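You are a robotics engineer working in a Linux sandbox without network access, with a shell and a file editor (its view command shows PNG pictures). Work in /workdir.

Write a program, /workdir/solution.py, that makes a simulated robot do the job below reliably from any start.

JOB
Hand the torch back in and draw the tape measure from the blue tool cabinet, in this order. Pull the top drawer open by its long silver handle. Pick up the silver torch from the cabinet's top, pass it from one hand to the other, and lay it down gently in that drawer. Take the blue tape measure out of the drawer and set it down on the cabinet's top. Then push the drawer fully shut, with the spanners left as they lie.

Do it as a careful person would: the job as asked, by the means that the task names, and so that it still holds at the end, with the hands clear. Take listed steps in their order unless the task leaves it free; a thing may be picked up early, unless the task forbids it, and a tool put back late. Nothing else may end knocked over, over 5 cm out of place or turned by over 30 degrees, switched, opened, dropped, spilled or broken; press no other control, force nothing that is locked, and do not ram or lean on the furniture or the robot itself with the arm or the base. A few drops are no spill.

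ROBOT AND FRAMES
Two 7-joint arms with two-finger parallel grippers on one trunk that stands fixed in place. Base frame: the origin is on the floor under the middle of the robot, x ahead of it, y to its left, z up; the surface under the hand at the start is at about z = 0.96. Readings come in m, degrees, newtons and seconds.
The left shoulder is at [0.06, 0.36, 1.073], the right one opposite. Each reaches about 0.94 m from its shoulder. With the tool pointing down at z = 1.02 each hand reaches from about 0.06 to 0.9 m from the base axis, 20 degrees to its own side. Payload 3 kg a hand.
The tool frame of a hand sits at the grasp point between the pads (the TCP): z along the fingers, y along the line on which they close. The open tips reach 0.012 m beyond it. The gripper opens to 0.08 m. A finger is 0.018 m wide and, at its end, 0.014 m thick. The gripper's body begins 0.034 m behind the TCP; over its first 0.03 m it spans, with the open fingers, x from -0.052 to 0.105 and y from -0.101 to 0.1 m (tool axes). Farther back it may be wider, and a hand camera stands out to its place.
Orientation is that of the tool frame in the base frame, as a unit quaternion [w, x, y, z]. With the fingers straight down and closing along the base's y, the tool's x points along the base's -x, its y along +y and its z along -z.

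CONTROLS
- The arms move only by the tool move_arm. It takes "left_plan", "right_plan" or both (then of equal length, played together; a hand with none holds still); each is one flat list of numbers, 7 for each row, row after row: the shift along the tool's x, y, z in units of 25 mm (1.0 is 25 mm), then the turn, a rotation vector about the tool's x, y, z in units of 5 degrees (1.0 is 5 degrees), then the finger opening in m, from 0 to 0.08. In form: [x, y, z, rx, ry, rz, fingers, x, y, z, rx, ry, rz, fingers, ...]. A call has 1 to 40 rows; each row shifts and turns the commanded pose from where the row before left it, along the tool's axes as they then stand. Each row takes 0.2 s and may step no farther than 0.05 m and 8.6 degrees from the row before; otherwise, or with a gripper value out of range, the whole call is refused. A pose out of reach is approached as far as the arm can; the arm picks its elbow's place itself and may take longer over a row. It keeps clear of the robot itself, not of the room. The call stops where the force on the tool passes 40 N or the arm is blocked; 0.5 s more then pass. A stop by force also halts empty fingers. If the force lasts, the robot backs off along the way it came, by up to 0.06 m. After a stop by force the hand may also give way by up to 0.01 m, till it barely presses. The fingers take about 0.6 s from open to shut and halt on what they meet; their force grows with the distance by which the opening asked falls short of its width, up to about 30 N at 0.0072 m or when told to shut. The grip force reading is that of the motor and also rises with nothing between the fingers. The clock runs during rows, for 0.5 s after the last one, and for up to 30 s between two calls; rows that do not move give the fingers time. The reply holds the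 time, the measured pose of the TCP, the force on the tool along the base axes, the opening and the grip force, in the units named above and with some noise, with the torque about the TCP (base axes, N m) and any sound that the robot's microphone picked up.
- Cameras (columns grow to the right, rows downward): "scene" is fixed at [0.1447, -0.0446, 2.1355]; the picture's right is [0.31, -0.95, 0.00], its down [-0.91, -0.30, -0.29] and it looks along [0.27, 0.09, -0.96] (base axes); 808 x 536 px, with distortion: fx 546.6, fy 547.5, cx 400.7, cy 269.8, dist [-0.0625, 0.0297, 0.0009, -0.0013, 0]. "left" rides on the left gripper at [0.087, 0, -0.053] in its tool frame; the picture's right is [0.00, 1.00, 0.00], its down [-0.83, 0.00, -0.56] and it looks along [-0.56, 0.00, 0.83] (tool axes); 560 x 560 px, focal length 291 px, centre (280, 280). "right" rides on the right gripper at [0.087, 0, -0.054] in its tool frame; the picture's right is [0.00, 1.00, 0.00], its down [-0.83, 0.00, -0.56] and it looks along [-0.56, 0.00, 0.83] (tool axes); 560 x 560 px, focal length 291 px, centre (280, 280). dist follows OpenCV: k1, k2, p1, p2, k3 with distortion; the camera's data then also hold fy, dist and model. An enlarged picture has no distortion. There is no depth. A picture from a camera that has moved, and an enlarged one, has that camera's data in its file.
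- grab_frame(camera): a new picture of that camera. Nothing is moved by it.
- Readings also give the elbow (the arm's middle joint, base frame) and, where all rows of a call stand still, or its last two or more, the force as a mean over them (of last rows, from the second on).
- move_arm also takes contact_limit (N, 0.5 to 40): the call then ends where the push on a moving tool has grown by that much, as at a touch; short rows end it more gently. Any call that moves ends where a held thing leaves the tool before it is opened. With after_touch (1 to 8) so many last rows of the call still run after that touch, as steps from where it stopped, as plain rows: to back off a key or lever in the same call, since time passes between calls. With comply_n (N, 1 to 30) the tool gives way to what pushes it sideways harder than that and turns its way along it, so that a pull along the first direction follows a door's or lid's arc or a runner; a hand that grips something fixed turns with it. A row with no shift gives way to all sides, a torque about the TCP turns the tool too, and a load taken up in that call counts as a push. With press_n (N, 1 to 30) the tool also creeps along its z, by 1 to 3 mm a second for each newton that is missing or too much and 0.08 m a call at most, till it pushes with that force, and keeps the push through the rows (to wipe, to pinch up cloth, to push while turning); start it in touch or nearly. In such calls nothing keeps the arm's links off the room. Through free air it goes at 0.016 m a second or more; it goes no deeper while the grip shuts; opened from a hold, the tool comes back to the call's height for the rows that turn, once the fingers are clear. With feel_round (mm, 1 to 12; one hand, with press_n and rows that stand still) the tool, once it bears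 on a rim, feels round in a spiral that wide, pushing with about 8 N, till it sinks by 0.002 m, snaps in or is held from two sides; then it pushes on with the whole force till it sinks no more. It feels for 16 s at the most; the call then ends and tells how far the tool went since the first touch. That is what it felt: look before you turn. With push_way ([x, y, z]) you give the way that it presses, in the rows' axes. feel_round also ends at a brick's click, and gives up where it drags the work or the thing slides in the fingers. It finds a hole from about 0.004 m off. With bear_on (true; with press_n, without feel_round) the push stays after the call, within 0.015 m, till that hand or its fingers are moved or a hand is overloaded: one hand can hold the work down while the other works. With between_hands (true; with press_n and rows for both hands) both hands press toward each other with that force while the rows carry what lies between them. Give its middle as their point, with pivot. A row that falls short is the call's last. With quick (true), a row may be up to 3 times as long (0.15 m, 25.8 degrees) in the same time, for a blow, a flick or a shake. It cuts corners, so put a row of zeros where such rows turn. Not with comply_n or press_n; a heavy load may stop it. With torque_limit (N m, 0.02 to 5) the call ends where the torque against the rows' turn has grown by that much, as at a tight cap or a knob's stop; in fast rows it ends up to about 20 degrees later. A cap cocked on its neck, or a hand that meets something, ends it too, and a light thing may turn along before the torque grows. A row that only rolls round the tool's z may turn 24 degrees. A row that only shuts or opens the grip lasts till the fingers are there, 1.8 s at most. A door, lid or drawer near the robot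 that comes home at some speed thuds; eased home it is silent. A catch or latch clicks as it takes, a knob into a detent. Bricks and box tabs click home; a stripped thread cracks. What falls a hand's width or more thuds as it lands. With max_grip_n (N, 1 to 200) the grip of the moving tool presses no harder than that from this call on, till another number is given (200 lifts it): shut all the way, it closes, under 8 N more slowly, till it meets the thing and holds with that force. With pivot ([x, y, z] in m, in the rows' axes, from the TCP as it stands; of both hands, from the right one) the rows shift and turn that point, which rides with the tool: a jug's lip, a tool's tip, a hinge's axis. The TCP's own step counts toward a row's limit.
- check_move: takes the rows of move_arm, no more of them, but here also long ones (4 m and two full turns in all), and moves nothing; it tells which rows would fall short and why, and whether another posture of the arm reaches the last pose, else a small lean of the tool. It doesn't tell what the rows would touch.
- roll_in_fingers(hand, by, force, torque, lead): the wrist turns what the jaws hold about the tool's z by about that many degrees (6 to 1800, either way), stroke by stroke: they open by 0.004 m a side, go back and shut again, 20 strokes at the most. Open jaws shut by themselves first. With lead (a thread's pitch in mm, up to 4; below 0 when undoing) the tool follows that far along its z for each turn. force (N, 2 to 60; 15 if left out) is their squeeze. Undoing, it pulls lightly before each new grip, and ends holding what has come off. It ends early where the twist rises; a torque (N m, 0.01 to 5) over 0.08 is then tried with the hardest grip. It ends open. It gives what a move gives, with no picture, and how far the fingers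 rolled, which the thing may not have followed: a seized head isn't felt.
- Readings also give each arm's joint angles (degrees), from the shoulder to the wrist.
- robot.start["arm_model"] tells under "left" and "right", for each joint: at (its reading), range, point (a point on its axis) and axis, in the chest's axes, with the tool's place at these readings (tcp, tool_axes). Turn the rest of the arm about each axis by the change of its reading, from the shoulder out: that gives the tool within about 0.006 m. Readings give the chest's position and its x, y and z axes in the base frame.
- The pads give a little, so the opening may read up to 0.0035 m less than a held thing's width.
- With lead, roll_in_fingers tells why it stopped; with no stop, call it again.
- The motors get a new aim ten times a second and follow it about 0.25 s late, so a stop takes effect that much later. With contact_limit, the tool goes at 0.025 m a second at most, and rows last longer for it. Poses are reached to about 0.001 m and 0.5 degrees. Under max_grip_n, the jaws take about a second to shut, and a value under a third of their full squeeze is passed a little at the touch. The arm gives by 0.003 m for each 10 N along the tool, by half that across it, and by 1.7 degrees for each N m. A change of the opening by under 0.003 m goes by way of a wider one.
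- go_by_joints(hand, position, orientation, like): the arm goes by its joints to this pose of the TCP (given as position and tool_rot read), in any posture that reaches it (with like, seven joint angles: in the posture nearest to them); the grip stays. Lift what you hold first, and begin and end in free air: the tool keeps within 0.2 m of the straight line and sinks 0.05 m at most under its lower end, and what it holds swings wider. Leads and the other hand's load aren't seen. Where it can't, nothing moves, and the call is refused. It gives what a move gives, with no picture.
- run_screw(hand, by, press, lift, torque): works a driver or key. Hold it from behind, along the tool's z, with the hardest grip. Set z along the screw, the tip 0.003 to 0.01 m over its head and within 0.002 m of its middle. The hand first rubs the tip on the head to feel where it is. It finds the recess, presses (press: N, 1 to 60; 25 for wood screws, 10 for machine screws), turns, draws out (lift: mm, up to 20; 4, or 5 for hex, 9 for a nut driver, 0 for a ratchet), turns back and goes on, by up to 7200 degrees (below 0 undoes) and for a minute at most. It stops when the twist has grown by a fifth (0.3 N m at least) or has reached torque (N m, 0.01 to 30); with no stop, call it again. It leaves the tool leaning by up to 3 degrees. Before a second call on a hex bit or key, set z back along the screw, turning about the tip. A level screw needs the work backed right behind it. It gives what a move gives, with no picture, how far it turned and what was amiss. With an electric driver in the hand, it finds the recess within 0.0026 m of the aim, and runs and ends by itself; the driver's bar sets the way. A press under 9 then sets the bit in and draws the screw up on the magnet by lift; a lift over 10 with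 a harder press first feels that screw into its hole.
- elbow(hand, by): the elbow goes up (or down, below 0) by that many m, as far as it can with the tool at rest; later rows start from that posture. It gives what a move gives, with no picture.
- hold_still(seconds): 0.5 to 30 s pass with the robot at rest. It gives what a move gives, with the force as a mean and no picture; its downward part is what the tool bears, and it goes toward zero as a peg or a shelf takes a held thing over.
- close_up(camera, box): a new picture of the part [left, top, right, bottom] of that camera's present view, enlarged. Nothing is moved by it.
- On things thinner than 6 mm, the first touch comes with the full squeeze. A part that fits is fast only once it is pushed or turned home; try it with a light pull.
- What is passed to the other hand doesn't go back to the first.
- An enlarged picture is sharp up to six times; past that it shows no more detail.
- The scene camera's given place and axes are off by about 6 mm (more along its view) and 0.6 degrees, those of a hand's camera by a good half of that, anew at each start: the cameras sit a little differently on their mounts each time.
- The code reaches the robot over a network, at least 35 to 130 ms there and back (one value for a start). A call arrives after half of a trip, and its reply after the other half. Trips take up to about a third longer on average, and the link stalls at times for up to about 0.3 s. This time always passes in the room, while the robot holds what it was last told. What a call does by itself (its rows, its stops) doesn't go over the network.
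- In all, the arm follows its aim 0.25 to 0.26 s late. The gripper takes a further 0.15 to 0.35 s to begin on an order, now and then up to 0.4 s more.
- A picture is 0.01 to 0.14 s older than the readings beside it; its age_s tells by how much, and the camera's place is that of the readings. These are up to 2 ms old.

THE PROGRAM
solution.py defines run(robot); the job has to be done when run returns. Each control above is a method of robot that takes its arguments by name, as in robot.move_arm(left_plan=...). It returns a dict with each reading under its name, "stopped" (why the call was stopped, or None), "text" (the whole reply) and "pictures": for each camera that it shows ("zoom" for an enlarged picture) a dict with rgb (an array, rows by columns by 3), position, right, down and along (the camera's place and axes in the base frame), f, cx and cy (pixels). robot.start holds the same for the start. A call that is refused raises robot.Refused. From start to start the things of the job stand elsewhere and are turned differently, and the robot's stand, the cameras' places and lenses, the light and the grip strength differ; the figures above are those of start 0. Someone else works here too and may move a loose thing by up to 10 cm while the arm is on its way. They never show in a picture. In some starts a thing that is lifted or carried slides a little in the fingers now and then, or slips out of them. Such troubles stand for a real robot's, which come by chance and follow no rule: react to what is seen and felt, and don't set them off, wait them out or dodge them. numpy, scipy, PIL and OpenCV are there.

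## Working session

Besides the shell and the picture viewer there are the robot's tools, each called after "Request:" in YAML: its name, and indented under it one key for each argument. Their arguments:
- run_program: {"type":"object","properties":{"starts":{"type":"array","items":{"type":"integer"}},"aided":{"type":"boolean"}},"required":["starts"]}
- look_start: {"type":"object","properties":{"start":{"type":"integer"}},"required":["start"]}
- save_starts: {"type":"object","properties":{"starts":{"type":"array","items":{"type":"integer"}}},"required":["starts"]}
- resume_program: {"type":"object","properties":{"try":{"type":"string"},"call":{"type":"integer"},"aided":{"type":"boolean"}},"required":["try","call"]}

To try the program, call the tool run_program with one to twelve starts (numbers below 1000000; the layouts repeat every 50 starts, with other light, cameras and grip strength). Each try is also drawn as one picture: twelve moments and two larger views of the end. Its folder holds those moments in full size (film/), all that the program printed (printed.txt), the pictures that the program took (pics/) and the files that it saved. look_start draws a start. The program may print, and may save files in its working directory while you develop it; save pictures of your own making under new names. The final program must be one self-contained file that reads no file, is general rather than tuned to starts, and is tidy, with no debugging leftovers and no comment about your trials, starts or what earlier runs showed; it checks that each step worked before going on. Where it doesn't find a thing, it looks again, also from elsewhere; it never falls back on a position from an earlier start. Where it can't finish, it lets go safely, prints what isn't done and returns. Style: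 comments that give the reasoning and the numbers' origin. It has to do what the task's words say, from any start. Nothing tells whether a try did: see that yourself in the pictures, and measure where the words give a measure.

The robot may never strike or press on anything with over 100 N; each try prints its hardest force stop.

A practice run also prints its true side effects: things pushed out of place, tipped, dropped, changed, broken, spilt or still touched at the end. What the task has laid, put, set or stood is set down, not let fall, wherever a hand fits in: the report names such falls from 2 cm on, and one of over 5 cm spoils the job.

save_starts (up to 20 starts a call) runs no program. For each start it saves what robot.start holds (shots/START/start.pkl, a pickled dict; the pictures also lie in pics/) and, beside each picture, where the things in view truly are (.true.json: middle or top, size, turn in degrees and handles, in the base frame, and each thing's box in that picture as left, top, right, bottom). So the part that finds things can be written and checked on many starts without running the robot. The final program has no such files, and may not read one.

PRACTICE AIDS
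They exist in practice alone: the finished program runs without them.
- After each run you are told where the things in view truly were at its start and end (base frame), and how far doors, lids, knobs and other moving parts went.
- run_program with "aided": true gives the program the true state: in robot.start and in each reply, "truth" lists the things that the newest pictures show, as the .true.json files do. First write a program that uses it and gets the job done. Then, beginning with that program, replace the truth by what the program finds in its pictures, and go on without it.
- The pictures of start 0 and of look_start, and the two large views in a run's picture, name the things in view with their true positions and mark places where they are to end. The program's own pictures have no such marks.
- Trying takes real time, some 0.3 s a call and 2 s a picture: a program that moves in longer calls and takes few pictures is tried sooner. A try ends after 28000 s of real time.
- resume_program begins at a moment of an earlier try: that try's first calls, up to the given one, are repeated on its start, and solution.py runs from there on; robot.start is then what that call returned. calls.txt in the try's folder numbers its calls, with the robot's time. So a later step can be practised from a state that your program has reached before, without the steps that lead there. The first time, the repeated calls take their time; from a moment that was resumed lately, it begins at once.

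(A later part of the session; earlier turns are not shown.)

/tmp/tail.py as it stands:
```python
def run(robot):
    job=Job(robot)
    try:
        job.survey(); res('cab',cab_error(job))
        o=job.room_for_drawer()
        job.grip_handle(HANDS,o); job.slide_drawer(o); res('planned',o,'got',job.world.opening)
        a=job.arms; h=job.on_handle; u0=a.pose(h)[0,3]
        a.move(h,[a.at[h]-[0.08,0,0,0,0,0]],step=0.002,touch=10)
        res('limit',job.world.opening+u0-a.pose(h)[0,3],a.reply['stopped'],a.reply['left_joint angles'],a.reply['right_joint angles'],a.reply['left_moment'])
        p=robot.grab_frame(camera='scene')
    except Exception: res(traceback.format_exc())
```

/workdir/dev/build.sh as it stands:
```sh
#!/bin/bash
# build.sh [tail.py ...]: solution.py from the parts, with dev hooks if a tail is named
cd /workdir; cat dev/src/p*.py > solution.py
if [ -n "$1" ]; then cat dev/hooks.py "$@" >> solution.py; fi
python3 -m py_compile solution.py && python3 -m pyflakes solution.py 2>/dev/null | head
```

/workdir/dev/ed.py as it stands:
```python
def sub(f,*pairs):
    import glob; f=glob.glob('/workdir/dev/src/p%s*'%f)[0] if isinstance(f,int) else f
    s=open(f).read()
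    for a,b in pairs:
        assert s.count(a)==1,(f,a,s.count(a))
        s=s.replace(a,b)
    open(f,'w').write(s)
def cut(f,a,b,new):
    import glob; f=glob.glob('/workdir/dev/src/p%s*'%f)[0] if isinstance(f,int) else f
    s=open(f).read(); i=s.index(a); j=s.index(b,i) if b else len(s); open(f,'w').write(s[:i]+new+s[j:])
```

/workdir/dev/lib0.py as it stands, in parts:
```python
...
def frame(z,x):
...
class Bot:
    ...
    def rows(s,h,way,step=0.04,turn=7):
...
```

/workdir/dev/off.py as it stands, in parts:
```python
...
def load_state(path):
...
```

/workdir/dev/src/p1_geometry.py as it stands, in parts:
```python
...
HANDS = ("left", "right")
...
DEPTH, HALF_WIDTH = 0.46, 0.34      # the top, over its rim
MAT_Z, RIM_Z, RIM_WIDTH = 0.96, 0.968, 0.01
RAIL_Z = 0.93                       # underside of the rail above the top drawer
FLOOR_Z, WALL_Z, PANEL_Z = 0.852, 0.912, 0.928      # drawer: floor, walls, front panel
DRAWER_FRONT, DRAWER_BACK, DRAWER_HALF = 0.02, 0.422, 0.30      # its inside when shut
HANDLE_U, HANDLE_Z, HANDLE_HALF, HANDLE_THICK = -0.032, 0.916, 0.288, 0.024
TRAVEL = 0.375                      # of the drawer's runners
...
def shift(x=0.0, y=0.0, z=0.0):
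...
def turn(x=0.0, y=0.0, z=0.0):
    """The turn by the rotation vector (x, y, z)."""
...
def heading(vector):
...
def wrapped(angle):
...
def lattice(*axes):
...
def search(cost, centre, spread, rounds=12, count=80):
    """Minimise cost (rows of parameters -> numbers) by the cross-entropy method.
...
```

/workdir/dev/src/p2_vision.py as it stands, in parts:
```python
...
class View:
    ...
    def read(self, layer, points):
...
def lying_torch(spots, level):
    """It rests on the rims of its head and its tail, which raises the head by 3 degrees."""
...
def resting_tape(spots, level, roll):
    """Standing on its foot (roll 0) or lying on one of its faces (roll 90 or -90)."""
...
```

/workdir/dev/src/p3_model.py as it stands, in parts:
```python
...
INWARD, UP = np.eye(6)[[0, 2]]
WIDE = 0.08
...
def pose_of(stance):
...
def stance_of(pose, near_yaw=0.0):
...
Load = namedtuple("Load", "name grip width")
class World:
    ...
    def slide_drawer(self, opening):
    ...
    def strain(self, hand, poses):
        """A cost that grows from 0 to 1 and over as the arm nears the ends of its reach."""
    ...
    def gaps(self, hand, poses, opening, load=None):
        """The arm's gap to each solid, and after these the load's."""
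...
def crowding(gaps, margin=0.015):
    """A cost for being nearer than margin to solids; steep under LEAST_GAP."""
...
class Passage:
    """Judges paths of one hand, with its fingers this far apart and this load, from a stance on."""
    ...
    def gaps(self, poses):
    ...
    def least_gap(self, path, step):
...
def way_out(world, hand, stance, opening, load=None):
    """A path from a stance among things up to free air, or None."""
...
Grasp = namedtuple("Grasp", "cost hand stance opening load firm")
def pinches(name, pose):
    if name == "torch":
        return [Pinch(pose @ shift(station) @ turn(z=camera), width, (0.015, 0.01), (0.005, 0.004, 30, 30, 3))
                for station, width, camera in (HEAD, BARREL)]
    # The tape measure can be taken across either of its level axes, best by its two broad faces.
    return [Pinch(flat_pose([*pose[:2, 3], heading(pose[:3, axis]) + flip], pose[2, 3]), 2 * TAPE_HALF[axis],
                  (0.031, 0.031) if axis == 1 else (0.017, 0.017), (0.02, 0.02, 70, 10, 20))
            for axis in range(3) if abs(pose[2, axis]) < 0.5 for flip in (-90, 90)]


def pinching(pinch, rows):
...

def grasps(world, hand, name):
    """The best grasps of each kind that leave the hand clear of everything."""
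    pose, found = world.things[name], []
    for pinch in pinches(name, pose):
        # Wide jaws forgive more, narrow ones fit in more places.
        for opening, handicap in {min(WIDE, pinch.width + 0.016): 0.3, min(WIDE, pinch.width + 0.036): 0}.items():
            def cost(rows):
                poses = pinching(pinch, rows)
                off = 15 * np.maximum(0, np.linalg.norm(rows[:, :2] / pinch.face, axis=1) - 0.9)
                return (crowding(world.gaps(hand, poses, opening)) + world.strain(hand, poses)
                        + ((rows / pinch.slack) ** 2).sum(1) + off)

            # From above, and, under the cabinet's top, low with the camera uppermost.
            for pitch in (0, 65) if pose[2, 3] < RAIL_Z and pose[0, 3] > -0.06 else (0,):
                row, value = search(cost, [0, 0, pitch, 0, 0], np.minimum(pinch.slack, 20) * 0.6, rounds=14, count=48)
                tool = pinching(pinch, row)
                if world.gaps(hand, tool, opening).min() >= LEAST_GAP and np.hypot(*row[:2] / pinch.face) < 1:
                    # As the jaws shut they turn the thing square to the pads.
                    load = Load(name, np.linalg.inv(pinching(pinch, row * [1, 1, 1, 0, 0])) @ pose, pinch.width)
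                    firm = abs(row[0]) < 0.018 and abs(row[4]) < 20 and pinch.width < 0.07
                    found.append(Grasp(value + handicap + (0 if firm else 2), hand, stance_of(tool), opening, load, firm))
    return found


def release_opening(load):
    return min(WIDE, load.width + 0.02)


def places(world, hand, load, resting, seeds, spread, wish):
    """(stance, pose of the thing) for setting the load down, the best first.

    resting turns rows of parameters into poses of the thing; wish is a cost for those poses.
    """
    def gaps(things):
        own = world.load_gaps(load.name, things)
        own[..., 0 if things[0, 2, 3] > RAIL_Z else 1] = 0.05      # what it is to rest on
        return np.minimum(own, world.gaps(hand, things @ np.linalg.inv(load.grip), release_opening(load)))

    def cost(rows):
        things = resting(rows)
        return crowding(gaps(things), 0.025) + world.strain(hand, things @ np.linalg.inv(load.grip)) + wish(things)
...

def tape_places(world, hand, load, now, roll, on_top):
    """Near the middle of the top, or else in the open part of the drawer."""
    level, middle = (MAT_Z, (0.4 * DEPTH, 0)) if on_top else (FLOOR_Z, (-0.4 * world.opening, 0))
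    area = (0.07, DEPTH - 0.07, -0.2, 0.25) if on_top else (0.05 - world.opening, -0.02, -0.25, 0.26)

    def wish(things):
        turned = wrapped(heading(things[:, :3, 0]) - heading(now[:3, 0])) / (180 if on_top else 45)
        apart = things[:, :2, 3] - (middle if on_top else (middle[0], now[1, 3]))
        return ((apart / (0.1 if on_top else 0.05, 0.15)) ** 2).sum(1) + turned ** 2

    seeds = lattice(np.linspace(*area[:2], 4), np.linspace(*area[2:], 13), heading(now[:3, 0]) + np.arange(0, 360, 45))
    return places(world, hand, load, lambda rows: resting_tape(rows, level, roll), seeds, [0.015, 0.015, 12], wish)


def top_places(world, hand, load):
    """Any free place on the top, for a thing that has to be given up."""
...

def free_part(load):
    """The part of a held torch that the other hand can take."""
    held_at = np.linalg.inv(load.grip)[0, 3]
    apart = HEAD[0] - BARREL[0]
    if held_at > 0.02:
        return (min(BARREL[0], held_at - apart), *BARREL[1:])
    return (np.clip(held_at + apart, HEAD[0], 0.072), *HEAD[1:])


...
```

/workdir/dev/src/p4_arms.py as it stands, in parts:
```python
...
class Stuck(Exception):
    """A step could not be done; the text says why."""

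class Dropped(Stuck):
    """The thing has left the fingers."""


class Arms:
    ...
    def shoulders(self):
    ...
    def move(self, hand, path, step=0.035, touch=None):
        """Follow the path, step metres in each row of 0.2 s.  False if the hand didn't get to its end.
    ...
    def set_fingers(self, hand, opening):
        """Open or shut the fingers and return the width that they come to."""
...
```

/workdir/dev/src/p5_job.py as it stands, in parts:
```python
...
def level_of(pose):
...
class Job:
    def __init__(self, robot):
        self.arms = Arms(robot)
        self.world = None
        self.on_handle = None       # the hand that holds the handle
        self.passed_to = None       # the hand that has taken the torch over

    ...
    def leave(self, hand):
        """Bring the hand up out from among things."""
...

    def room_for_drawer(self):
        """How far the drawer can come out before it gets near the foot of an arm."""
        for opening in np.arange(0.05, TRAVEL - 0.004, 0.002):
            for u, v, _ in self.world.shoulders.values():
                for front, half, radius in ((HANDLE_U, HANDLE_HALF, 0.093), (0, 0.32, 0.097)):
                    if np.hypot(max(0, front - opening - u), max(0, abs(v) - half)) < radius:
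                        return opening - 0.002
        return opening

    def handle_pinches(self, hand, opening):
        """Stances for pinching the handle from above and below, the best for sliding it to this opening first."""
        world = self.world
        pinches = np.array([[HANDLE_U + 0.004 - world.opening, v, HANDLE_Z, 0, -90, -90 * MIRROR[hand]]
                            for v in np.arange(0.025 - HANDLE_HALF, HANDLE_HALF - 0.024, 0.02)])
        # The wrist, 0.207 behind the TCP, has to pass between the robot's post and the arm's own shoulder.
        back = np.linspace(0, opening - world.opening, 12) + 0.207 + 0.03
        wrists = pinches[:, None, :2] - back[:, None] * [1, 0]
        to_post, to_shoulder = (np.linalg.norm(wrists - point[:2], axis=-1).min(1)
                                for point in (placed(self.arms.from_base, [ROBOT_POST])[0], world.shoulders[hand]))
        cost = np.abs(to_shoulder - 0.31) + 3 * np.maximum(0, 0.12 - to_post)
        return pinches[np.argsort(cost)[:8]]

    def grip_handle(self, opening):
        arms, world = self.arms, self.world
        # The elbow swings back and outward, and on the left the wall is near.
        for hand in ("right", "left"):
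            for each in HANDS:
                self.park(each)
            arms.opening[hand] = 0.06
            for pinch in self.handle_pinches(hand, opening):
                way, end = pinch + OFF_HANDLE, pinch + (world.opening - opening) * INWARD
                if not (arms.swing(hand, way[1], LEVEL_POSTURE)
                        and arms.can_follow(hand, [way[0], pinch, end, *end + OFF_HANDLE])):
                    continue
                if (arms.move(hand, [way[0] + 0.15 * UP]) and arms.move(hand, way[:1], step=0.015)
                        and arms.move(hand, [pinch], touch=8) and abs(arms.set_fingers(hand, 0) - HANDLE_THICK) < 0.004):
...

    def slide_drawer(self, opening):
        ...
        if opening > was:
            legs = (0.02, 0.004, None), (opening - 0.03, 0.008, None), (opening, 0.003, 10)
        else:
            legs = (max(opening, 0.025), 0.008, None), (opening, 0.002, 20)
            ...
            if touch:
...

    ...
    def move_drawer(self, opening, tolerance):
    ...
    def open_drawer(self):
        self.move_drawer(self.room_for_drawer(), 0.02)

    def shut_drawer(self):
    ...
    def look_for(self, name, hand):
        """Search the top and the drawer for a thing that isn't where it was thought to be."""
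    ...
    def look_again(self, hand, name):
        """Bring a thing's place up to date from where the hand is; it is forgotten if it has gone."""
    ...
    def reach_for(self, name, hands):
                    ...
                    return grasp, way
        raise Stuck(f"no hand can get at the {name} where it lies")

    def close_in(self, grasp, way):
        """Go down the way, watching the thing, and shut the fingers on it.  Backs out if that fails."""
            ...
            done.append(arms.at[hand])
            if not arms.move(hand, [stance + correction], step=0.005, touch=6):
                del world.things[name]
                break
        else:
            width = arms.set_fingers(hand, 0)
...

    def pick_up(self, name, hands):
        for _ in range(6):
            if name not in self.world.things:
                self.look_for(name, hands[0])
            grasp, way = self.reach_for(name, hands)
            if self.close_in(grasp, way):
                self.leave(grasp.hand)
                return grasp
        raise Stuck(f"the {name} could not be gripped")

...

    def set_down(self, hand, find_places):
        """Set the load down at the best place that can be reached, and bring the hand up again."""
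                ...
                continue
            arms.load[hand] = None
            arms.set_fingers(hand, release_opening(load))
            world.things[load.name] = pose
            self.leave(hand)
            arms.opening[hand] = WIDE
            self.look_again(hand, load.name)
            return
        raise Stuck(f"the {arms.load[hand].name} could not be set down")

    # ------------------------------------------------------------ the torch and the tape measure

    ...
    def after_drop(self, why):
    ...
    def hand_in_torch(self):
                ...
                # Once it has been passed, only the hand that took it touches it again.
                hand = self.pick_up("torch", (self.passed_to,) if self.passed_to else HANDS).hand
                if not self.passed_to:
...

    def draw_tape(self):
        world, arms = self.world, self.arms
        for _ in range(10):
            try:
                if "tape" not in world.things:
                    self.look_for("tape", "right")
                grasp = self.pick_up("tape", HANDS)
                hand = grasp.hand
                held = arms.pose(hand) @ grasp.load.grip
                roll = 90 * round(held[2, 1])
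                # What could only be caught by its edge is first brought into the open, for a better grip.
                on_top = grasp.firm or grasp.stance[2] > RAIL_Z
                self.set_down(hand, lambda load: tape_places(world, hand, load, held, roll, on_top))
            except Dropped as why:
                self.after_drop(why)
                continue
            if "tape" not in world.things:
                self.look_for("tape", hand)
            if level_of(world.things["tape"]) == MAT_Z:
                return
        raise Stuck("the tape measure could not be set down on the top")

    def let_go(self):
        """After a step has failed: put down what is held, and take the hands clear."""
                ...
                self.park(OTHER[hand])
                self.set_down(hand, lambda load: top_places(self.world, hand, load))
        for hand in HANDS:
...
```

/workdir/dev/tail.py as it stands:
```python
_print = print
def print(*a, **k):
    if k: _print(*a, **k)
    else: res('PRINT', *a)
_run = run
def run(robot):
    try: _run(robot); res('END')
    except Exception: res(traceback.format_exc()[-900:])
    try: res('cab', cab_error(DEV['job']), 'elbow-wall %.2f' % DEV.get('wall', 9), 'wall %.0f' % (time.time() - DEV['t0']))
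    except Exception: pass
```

```bash
cd /workdir && cat > /tmp/e.py <<'EOF'
exec(open('dev/ed.py').read())
cut(3,"def grasps(","def release_opening",'''def grasps(world, hand, name):
    """The best grasps of each kind that leave the hand clear of everything."""
    pose, found = world.things[name], []
    for pinch in pinches(name, pose):
        # From above; and near or under the cabinet's top also from the front, with the camera uppermost.
        seeds = [(0, 0, 0, 0, 0)]
        if pose[2, 3] < RAIL_Z and pose[0, 3] > -0.06 and pinch.frame[0, 0] < -0.2:
            seeds += [(0.5 * pinch.face[0], 0.003, 50, 0, 0), (0.8 * pinch.face[0], 0.003, 72, 0, 0)]
        # Wide jaws forgive more, narrow ones fit in more places.
        for opening, handicap in {min(WIDE, pinch.width + 0.016): 0.3, min(WIDE, pinch.width + 0.036): 0}.items():
            def off_middle(rows):
                return np.linalg.norm(rows[..., :2] / pinch.face, axis=-1)

            def cost(rows):
                poses = pinching(pinch, rows)
                return (crowding(world.gaps(hand, poses, opening)) + world.strain(hand, poses)
                        + ((rows / pinch.slack) ** 2).sum(1) + 25 * np.maximum(0, off_middle(rows) - 0.9))

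            for seed in seeds:
                row, value = search(cost, seed, np.minimum(pinch.slack, (0.012, 0.008, 15, 10, 12)) * 0.7, rounds=18, count=56)
                tool = pinching(pinch, row)
                # The hand comes in under a force limit, so where there is no other way it may all but graze things.
                if world.gaps(hand, tool, opening).min() >= 0.001 and off_middle(row) < 1:
                    # As the jaws shut they turn the thing square to the pads.
                    load = Load(name, np.linalg.inv(pinching(pinch, row * [1, 1, 1, 0, 0])) @ pose, pinch.width)
                    firm = abs(row[0]) < 0.55 * pinch.face[0] and abs(row[4]) < 20
                    found.append(Grasp(value + handicap + (0 if firm else 2) + (pinch.width > 0.06), hand,
                                       stance_of(tool), opening, load, firm))
    return found


def shunt(world, hand, stance, load):
    """A path that draws the load over the drawer's floor towards the open, or None if it can't gain 0.015."""
    passage = Passage(world, hand, stance, load.width, load)
    middle = (pose_of(stance) @ load.grip)[:3, 3]

    def paths(rows):
        step = shift(middle[0] + rows[:, 0], middle[1] + rows[:, 1]) @ turn(z=rows[:, 2]) @ shift(*-middle[:2])
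        end = stance_of(step @ pose_of(stance), stance[5])
        return np.stack([0 * end + stance, 0 * end + stance + 0.002 * UP, end + 0.002 * UP, end], 1)

    def cost(rows):
        # From above it can be taken once it is 0.08 clear of the top and of the drawer's sides.
        u, v = (middle[:2] + rows[:, :2]).T
        return passage.cost(paths(rows), 0.008) + (np.abs(u + 0.08) + np.maximum(0, np.abs(v) - DRAWER_HALF + 0.08)) / 0.04

    row, _ = search(cost, [-0.03, 0, 0], [0.025, 0.02, 8], count=48)
    path = paths(row[None])[0]
    return path if np.hypot(*row[:2]) > 0.015 and passage.least_gap(path, 0.006) >= 0.002 else None


''')
sub(3,("(0.031, 0.031) if axis == 1 else (0.017, 0.017)","(0.036, 0.031) if axis == 1 else (0.019, 0.017)"))
cut(3,"def tape_places(","def free_part(",'''def top_places(world, hand, load, now):
    """Near the middle of the top, and the same way up as it is now."""
    def resting(rows):
        return lying_torch(rows, MAT_Z) if load.name == "torch" else resting_tape(rows, MAT_Z, 90 * round(now[2, 1]))

    def wish(things):
        turned = wrapped(heading(things[:, :3, 0]) - heading(now[:3, 0])) / 180
        return (((things[:, :2, 3] - (0.4 * DEPTH, 0)) / (0.1, 0.15)) ** 2).sum(1) + turned ** 2

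    seeds = lattice(np.linspace(0.07, DEPTH - 0.07, 4), np.linspace(-0.22, 0.22, 12), heading(now[:3, 0]) + np.arange(0, 360, 45))
    return places(world, hand, load, resting, seeds, [0.015, 0.015, 12], wish)


''')
sub(4,('''class Dropped(Stuck):''','''class OutOfReach(Stuck):
    """No hand can get at the thing."""


class Dropped(Stuck):'''))
sub(5,('''        raise Stuck(f"no hand can get''','''        raise OutOfReach(f"no hand can get'''),
('''        self.on_handle = None       # the hand that holds the handle
''','''        # The hands that may work at the drawer.  The right one has the first turn at the handle,
        # where the elbow swings back and outward, because on the left the wall is near.
        self.hands = ("right", "left")
        self.on_handle = None       # the hand that holds the handle
'''),
('''        # The elbow swings back and outward, and on the left the wall is near.
        for hand in ("right", "left"):
''','''        for hand in self.hands:
'''),
('''            if not arms.move(hand, [stance + correction], step=0.005, touch=6):
                del world.things[name]
                break
''','''            # A touch in the last few millimetres needn't spoil the grasp.
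            if (not arms.move(hand, [stance + correction], step=0.005, touch=6)
                    and np.linalg.norm((arms.at[hand] - way[-1] - correction)[:3]) > 0.005):
                del world.things[name]
                break
'''),
('''            if self.close_in(grasp, way):
                self.leave(grasp.hand)
                return grasp
''','''            if not self.close_in(grasp, way):
                continue
            hand, load = grasp.hand, arms.load[grasp.hand]
            # What could only be caught by its edge is first drawn into the open, for a better grip.
            path = None if grasp.firm or grasp.stance[2] > RAIL_Z else shunt(self.world, hand, arms.at[hand], load)
            if path is None:
                self.leave(hand)
                return hand
            arms.move(hand, path[1:], step=0.004, touch=8)
            self.release(hand)
'''),
('''    def pick_up(self, name, hands):
        for _ in range(6):
''','''    def pick_up(self, name, hands):
        """Returns the hand that has lifted the thing."""
        arms = self.arms
        for _ in range(8):
'''),
('''            arms.load[hand] = None
            arms.set_fingers(hand, release_opening(load))
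            world.things[load.name] = pose
            self.leave(hand)
            arms.opening[hand] = WIDE
            self.look_again(hand, load.name)
            return
''','''            self.release(hand, pose)
            return
'''),
('''    def set_down(self, hand, find_places):''','''    def release(self, hand, pose=None):
        """Let go of the load, which rests at this pose or as it is held; come up, and see where it lies."""
        arms, load = self.arms, self.arms.load[hand]
        if pose is None:
            held = arms.pose(hand) @ load.grip
            pose = resting_tape([*held[:2, 3], heading(held[:3, 0])], FLOOR_Z, 90 * round(held[2, 1]))
        arms.load[hand] = None
        arms.set_fingers(hand, release_opening(load))
        self.world.things[load.name] = pose
        self.leave(hand)
        arms.opening[hand] = WIDE
        self.look_again(hand, load.name)

    def set_down(self, hand, find_places):'''),
("if self.passed_to else HANDS).hand","if self.passed_to else HANDS)"),
("self.set_down(hand, lambda load: top_places(self.world, hand, load))","self.set_on_top(hand)"),
('''    # ------------------------------------------------------------ the torch and''','''    def set_on_top(self, hand):
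        self.set_down(hand, lambda load: top_places(self.world, hand, load, self.arms.pose(hand) @ load.grip))

    # ------------------------------------------------------------ the torch and'''),
)
cut(5,"    def draw_tape(self):","    def let_go",'''    def draw_tape(self):
        world = self.world
        for _ in range(10):
            try:
                hand = self.pick_up("tape", self.hands)
                self.set_on_top(hand)
            except Dropped as why:
                self.after_drop(why)
                continue
            except OutOfReach:
                if len(self.hands) == 2:
                    self.open_further()
                continue
            if "tape" not in world.things:
                self.look_for("tape", hand)
            if level_of(world.things["tape"]) == MAT_Z:
                return
        raise Stuck("the tape measure could not be set down on the top")

''')
cut(5,"    def room_for_drawer(self):","    def handle_pinches",'''    def room_for_drawer(self, working):
        """How far the drawer can come out before it gets near the foot of an arm, with these arms at work.

        The foot reaches 0.093 from its axis at the front panel's lower edge.  At the handle's height it
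        reaches 0.057, but on one side, which a parked arm keeps outward, 0.087.
        """
        for opening in np.arange(0.05, TRAVEL - 0.004, 0.001):
            for hand, (u, v, _) in self.world.shoulders.items():
                for front, half, radius in ((HANDLE_U, HANDLE_HALF, 0.093 if hand in working else 0.062), (0, 0.32, 0.095)):
                    if np.hypot(max(0, front - opening - u), max(0, abs(v) - half)) < radius:
                        return opening - 0.001
        return opening

''')
sub(5,('''        self.move_drawer(self.room_for_drawer(), 0.02)
''','''        self.move_drawer(self.room_for_drawer(HANDS), 0.02)

    def open_further(self):
        """Win a little more room by leaving the rest of the job to one arm."""
        hand = max(self.hands, key=lambda hand: self.room_for_drawer([hand]))
        if self.room_for_drawer([hand]) > self.world.opening + 0.004:
            self.hands = (hand,)
            self.move_drawer(self.room_for_drawer([hand]), 0.02)
'''),
('''            legs = (0.02, 0.004, None), (opening - 0.03, 0.008, None), (opening, 0.003, 10)
''','''            legs = (max(was, 0.02), 0.004, None), (max(was, opening - 0.03), 0.008, None), (opening, 0.003, 10)
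'''))
EOF
python3 /tmp/e.py && dev/build.sh dev/tail.py && cat > dev/t5.py <<'EOF'
exec(open('/workdir/dev/off.py').read())
for s,o in ((0,.278),(0,.290),(8,.254),(8,.284),(27,.278),(27,.290),(35,.327)):
    w,d=load_state('/workdir/runs/029_start%d/state_draw_tape.pkl'%s); w.slide_drawer(o); pose=w.things['tape']; t=time.time()
    G=sorted(grasps(w,'right','tape'),key=lambda g:g.cost)
    print('start',s,o,pose[:2,3],len(G),'%.1fs'%(time.time()-t))
    for g in G[:2]:
        t=time.time(); way=way_out(w,'right',g.stance,g.opening); w2=copy.deepcopy(w); del w2.things['tape']; sh=shunt(w2,'right',g.stance,g.load)
        print('  %.1f'%g.cost,g.stance,g.opening,g.firm,'gap %.4f'%w.gaps('right',pose_of(g.stance),g.opening).min(),'way',way is not None,'shunt',None if sh is None else (sh[-1]-sh[0])[[0,1,5]],'%.1fs'%(time.time()-t))
EOF
python3 dev/t5.py
```

```text
start 0 0.278 [ 0.066 -0.083] 2 1.0s
  10.2 [  0.047  -0.079   0.89   -1.545 -71.345 179.583] 0.08 False gap 0.0021 way True shunt [-0.036 -0.006  0.002] 0.5s
  10.4 [  0.047  -0.079   0.889  -4.184 -70.219 178.747] 0.08 False gap 0.0023 way True shunt [-0.044 -0.01  -0.   ] 0.5s
start 0 0.29 [ 0.054 -0.083] 2 1.0s
  7.2 [  0.035  -0.079   0.889  -8.036 -66.761 175.92 ] 0.08 False gap 0.0030 way True shunt [ -0.106   0.006 -22.902] 0.5s
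  7.2 [  0.035  -0.079   0.885  -9.924 -64.299 174.844] 0.08 False gap 0.0032 way True shunt [-0.093 -0.008  0.017] 0.5s
start 8 0.254 [ 0.028 -0.244] 2 0.9s
  7.7 [  0.016  -0.239   0.894 -28.07  -56.893 168.243] 0.08 True gap 0.0014 way True shunt [-0.075  0.024 -0.088] 0.5s
  9.7 [  0.015  -0.238   0.895 -27.051 -57.452 169.139] 0.08 False gap 0.0014 way True shunt [-0.089  0.025 -5.366] 0.5s
start 8 0.284 [-0.002 -0.244] 3 0.9s
  7.1 [ -0.016  -0.238   0.895 -20.885 -45.466 164.25 ] 0.08 False gap 0.0027 way True shunt [-0.077  0.023 -9.782] 0.5s
  7.1 [ -0.018  -0.237   0.891 -18.591 -38.384 164.388] 0.08 False gap 0.0027 way True shunt [-0.077  0.022 -9.479] 0.4s
start 27 0.278 [0.094 0.105] 0 0.7s
start 27 0.29 [0.082 0.105] 4 0.7s
  9.2 [   0.047    0.108    0.89     3.148  -71.15  -179.179] 0.072 False gap 0.0025 way True shunt [-0.07  -0.02  22.463] 0.5s
  9.2 [   0.047    0.108    0.89     3.46   -71.242 -179.012] 0.072 False gap 0.0025 way True shunt [-0.059 -0.012 15.674] 0.5s
start 35 0.327 [0.042 0.114] 4 0.9s
  2.8 [  0.023   0.12    0.889  -7.335 -61.821 176.958] 0.072 True gap 0.0059 way True shunt [-0.123 -0.043  0.004] 0.5s
  2.8 [  0.023   0.12    0.889  -7.813 -61.333 176.571] 0.072 True gap 0.0056 way True shunt [-0.112 -0.024 -0.04 ] 0.6s
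```

```bash
cd /workdir; ls; wc -l dev/src/*.py solution.py; cat dev/build.sh
```

```text
__pycache__
dev
pics
runs
shots
solution.py
start0
   130 dev/src/p1_geometry.py
   350 dev/src/p2_vision.py
   517 dev/src/p3_model.py
   152 dev/src/p4_arms.py
   565 dev/src/p5_job.py
  1839 solution.py
  3553 total
#!/bin/bash
# build.sh [tail.py ...]: solution.py from the parts, with dev hooks if a tail is named
cd /workdir; cat dev/src/p*.py > solution.py
if [ -n "$1" ]; then cat dev/hooks.py "$@" >> solution.py; fi
python3 -m py_compile solution.py && python3 -m pyflakes solution.py 2>/dev/null | head
```

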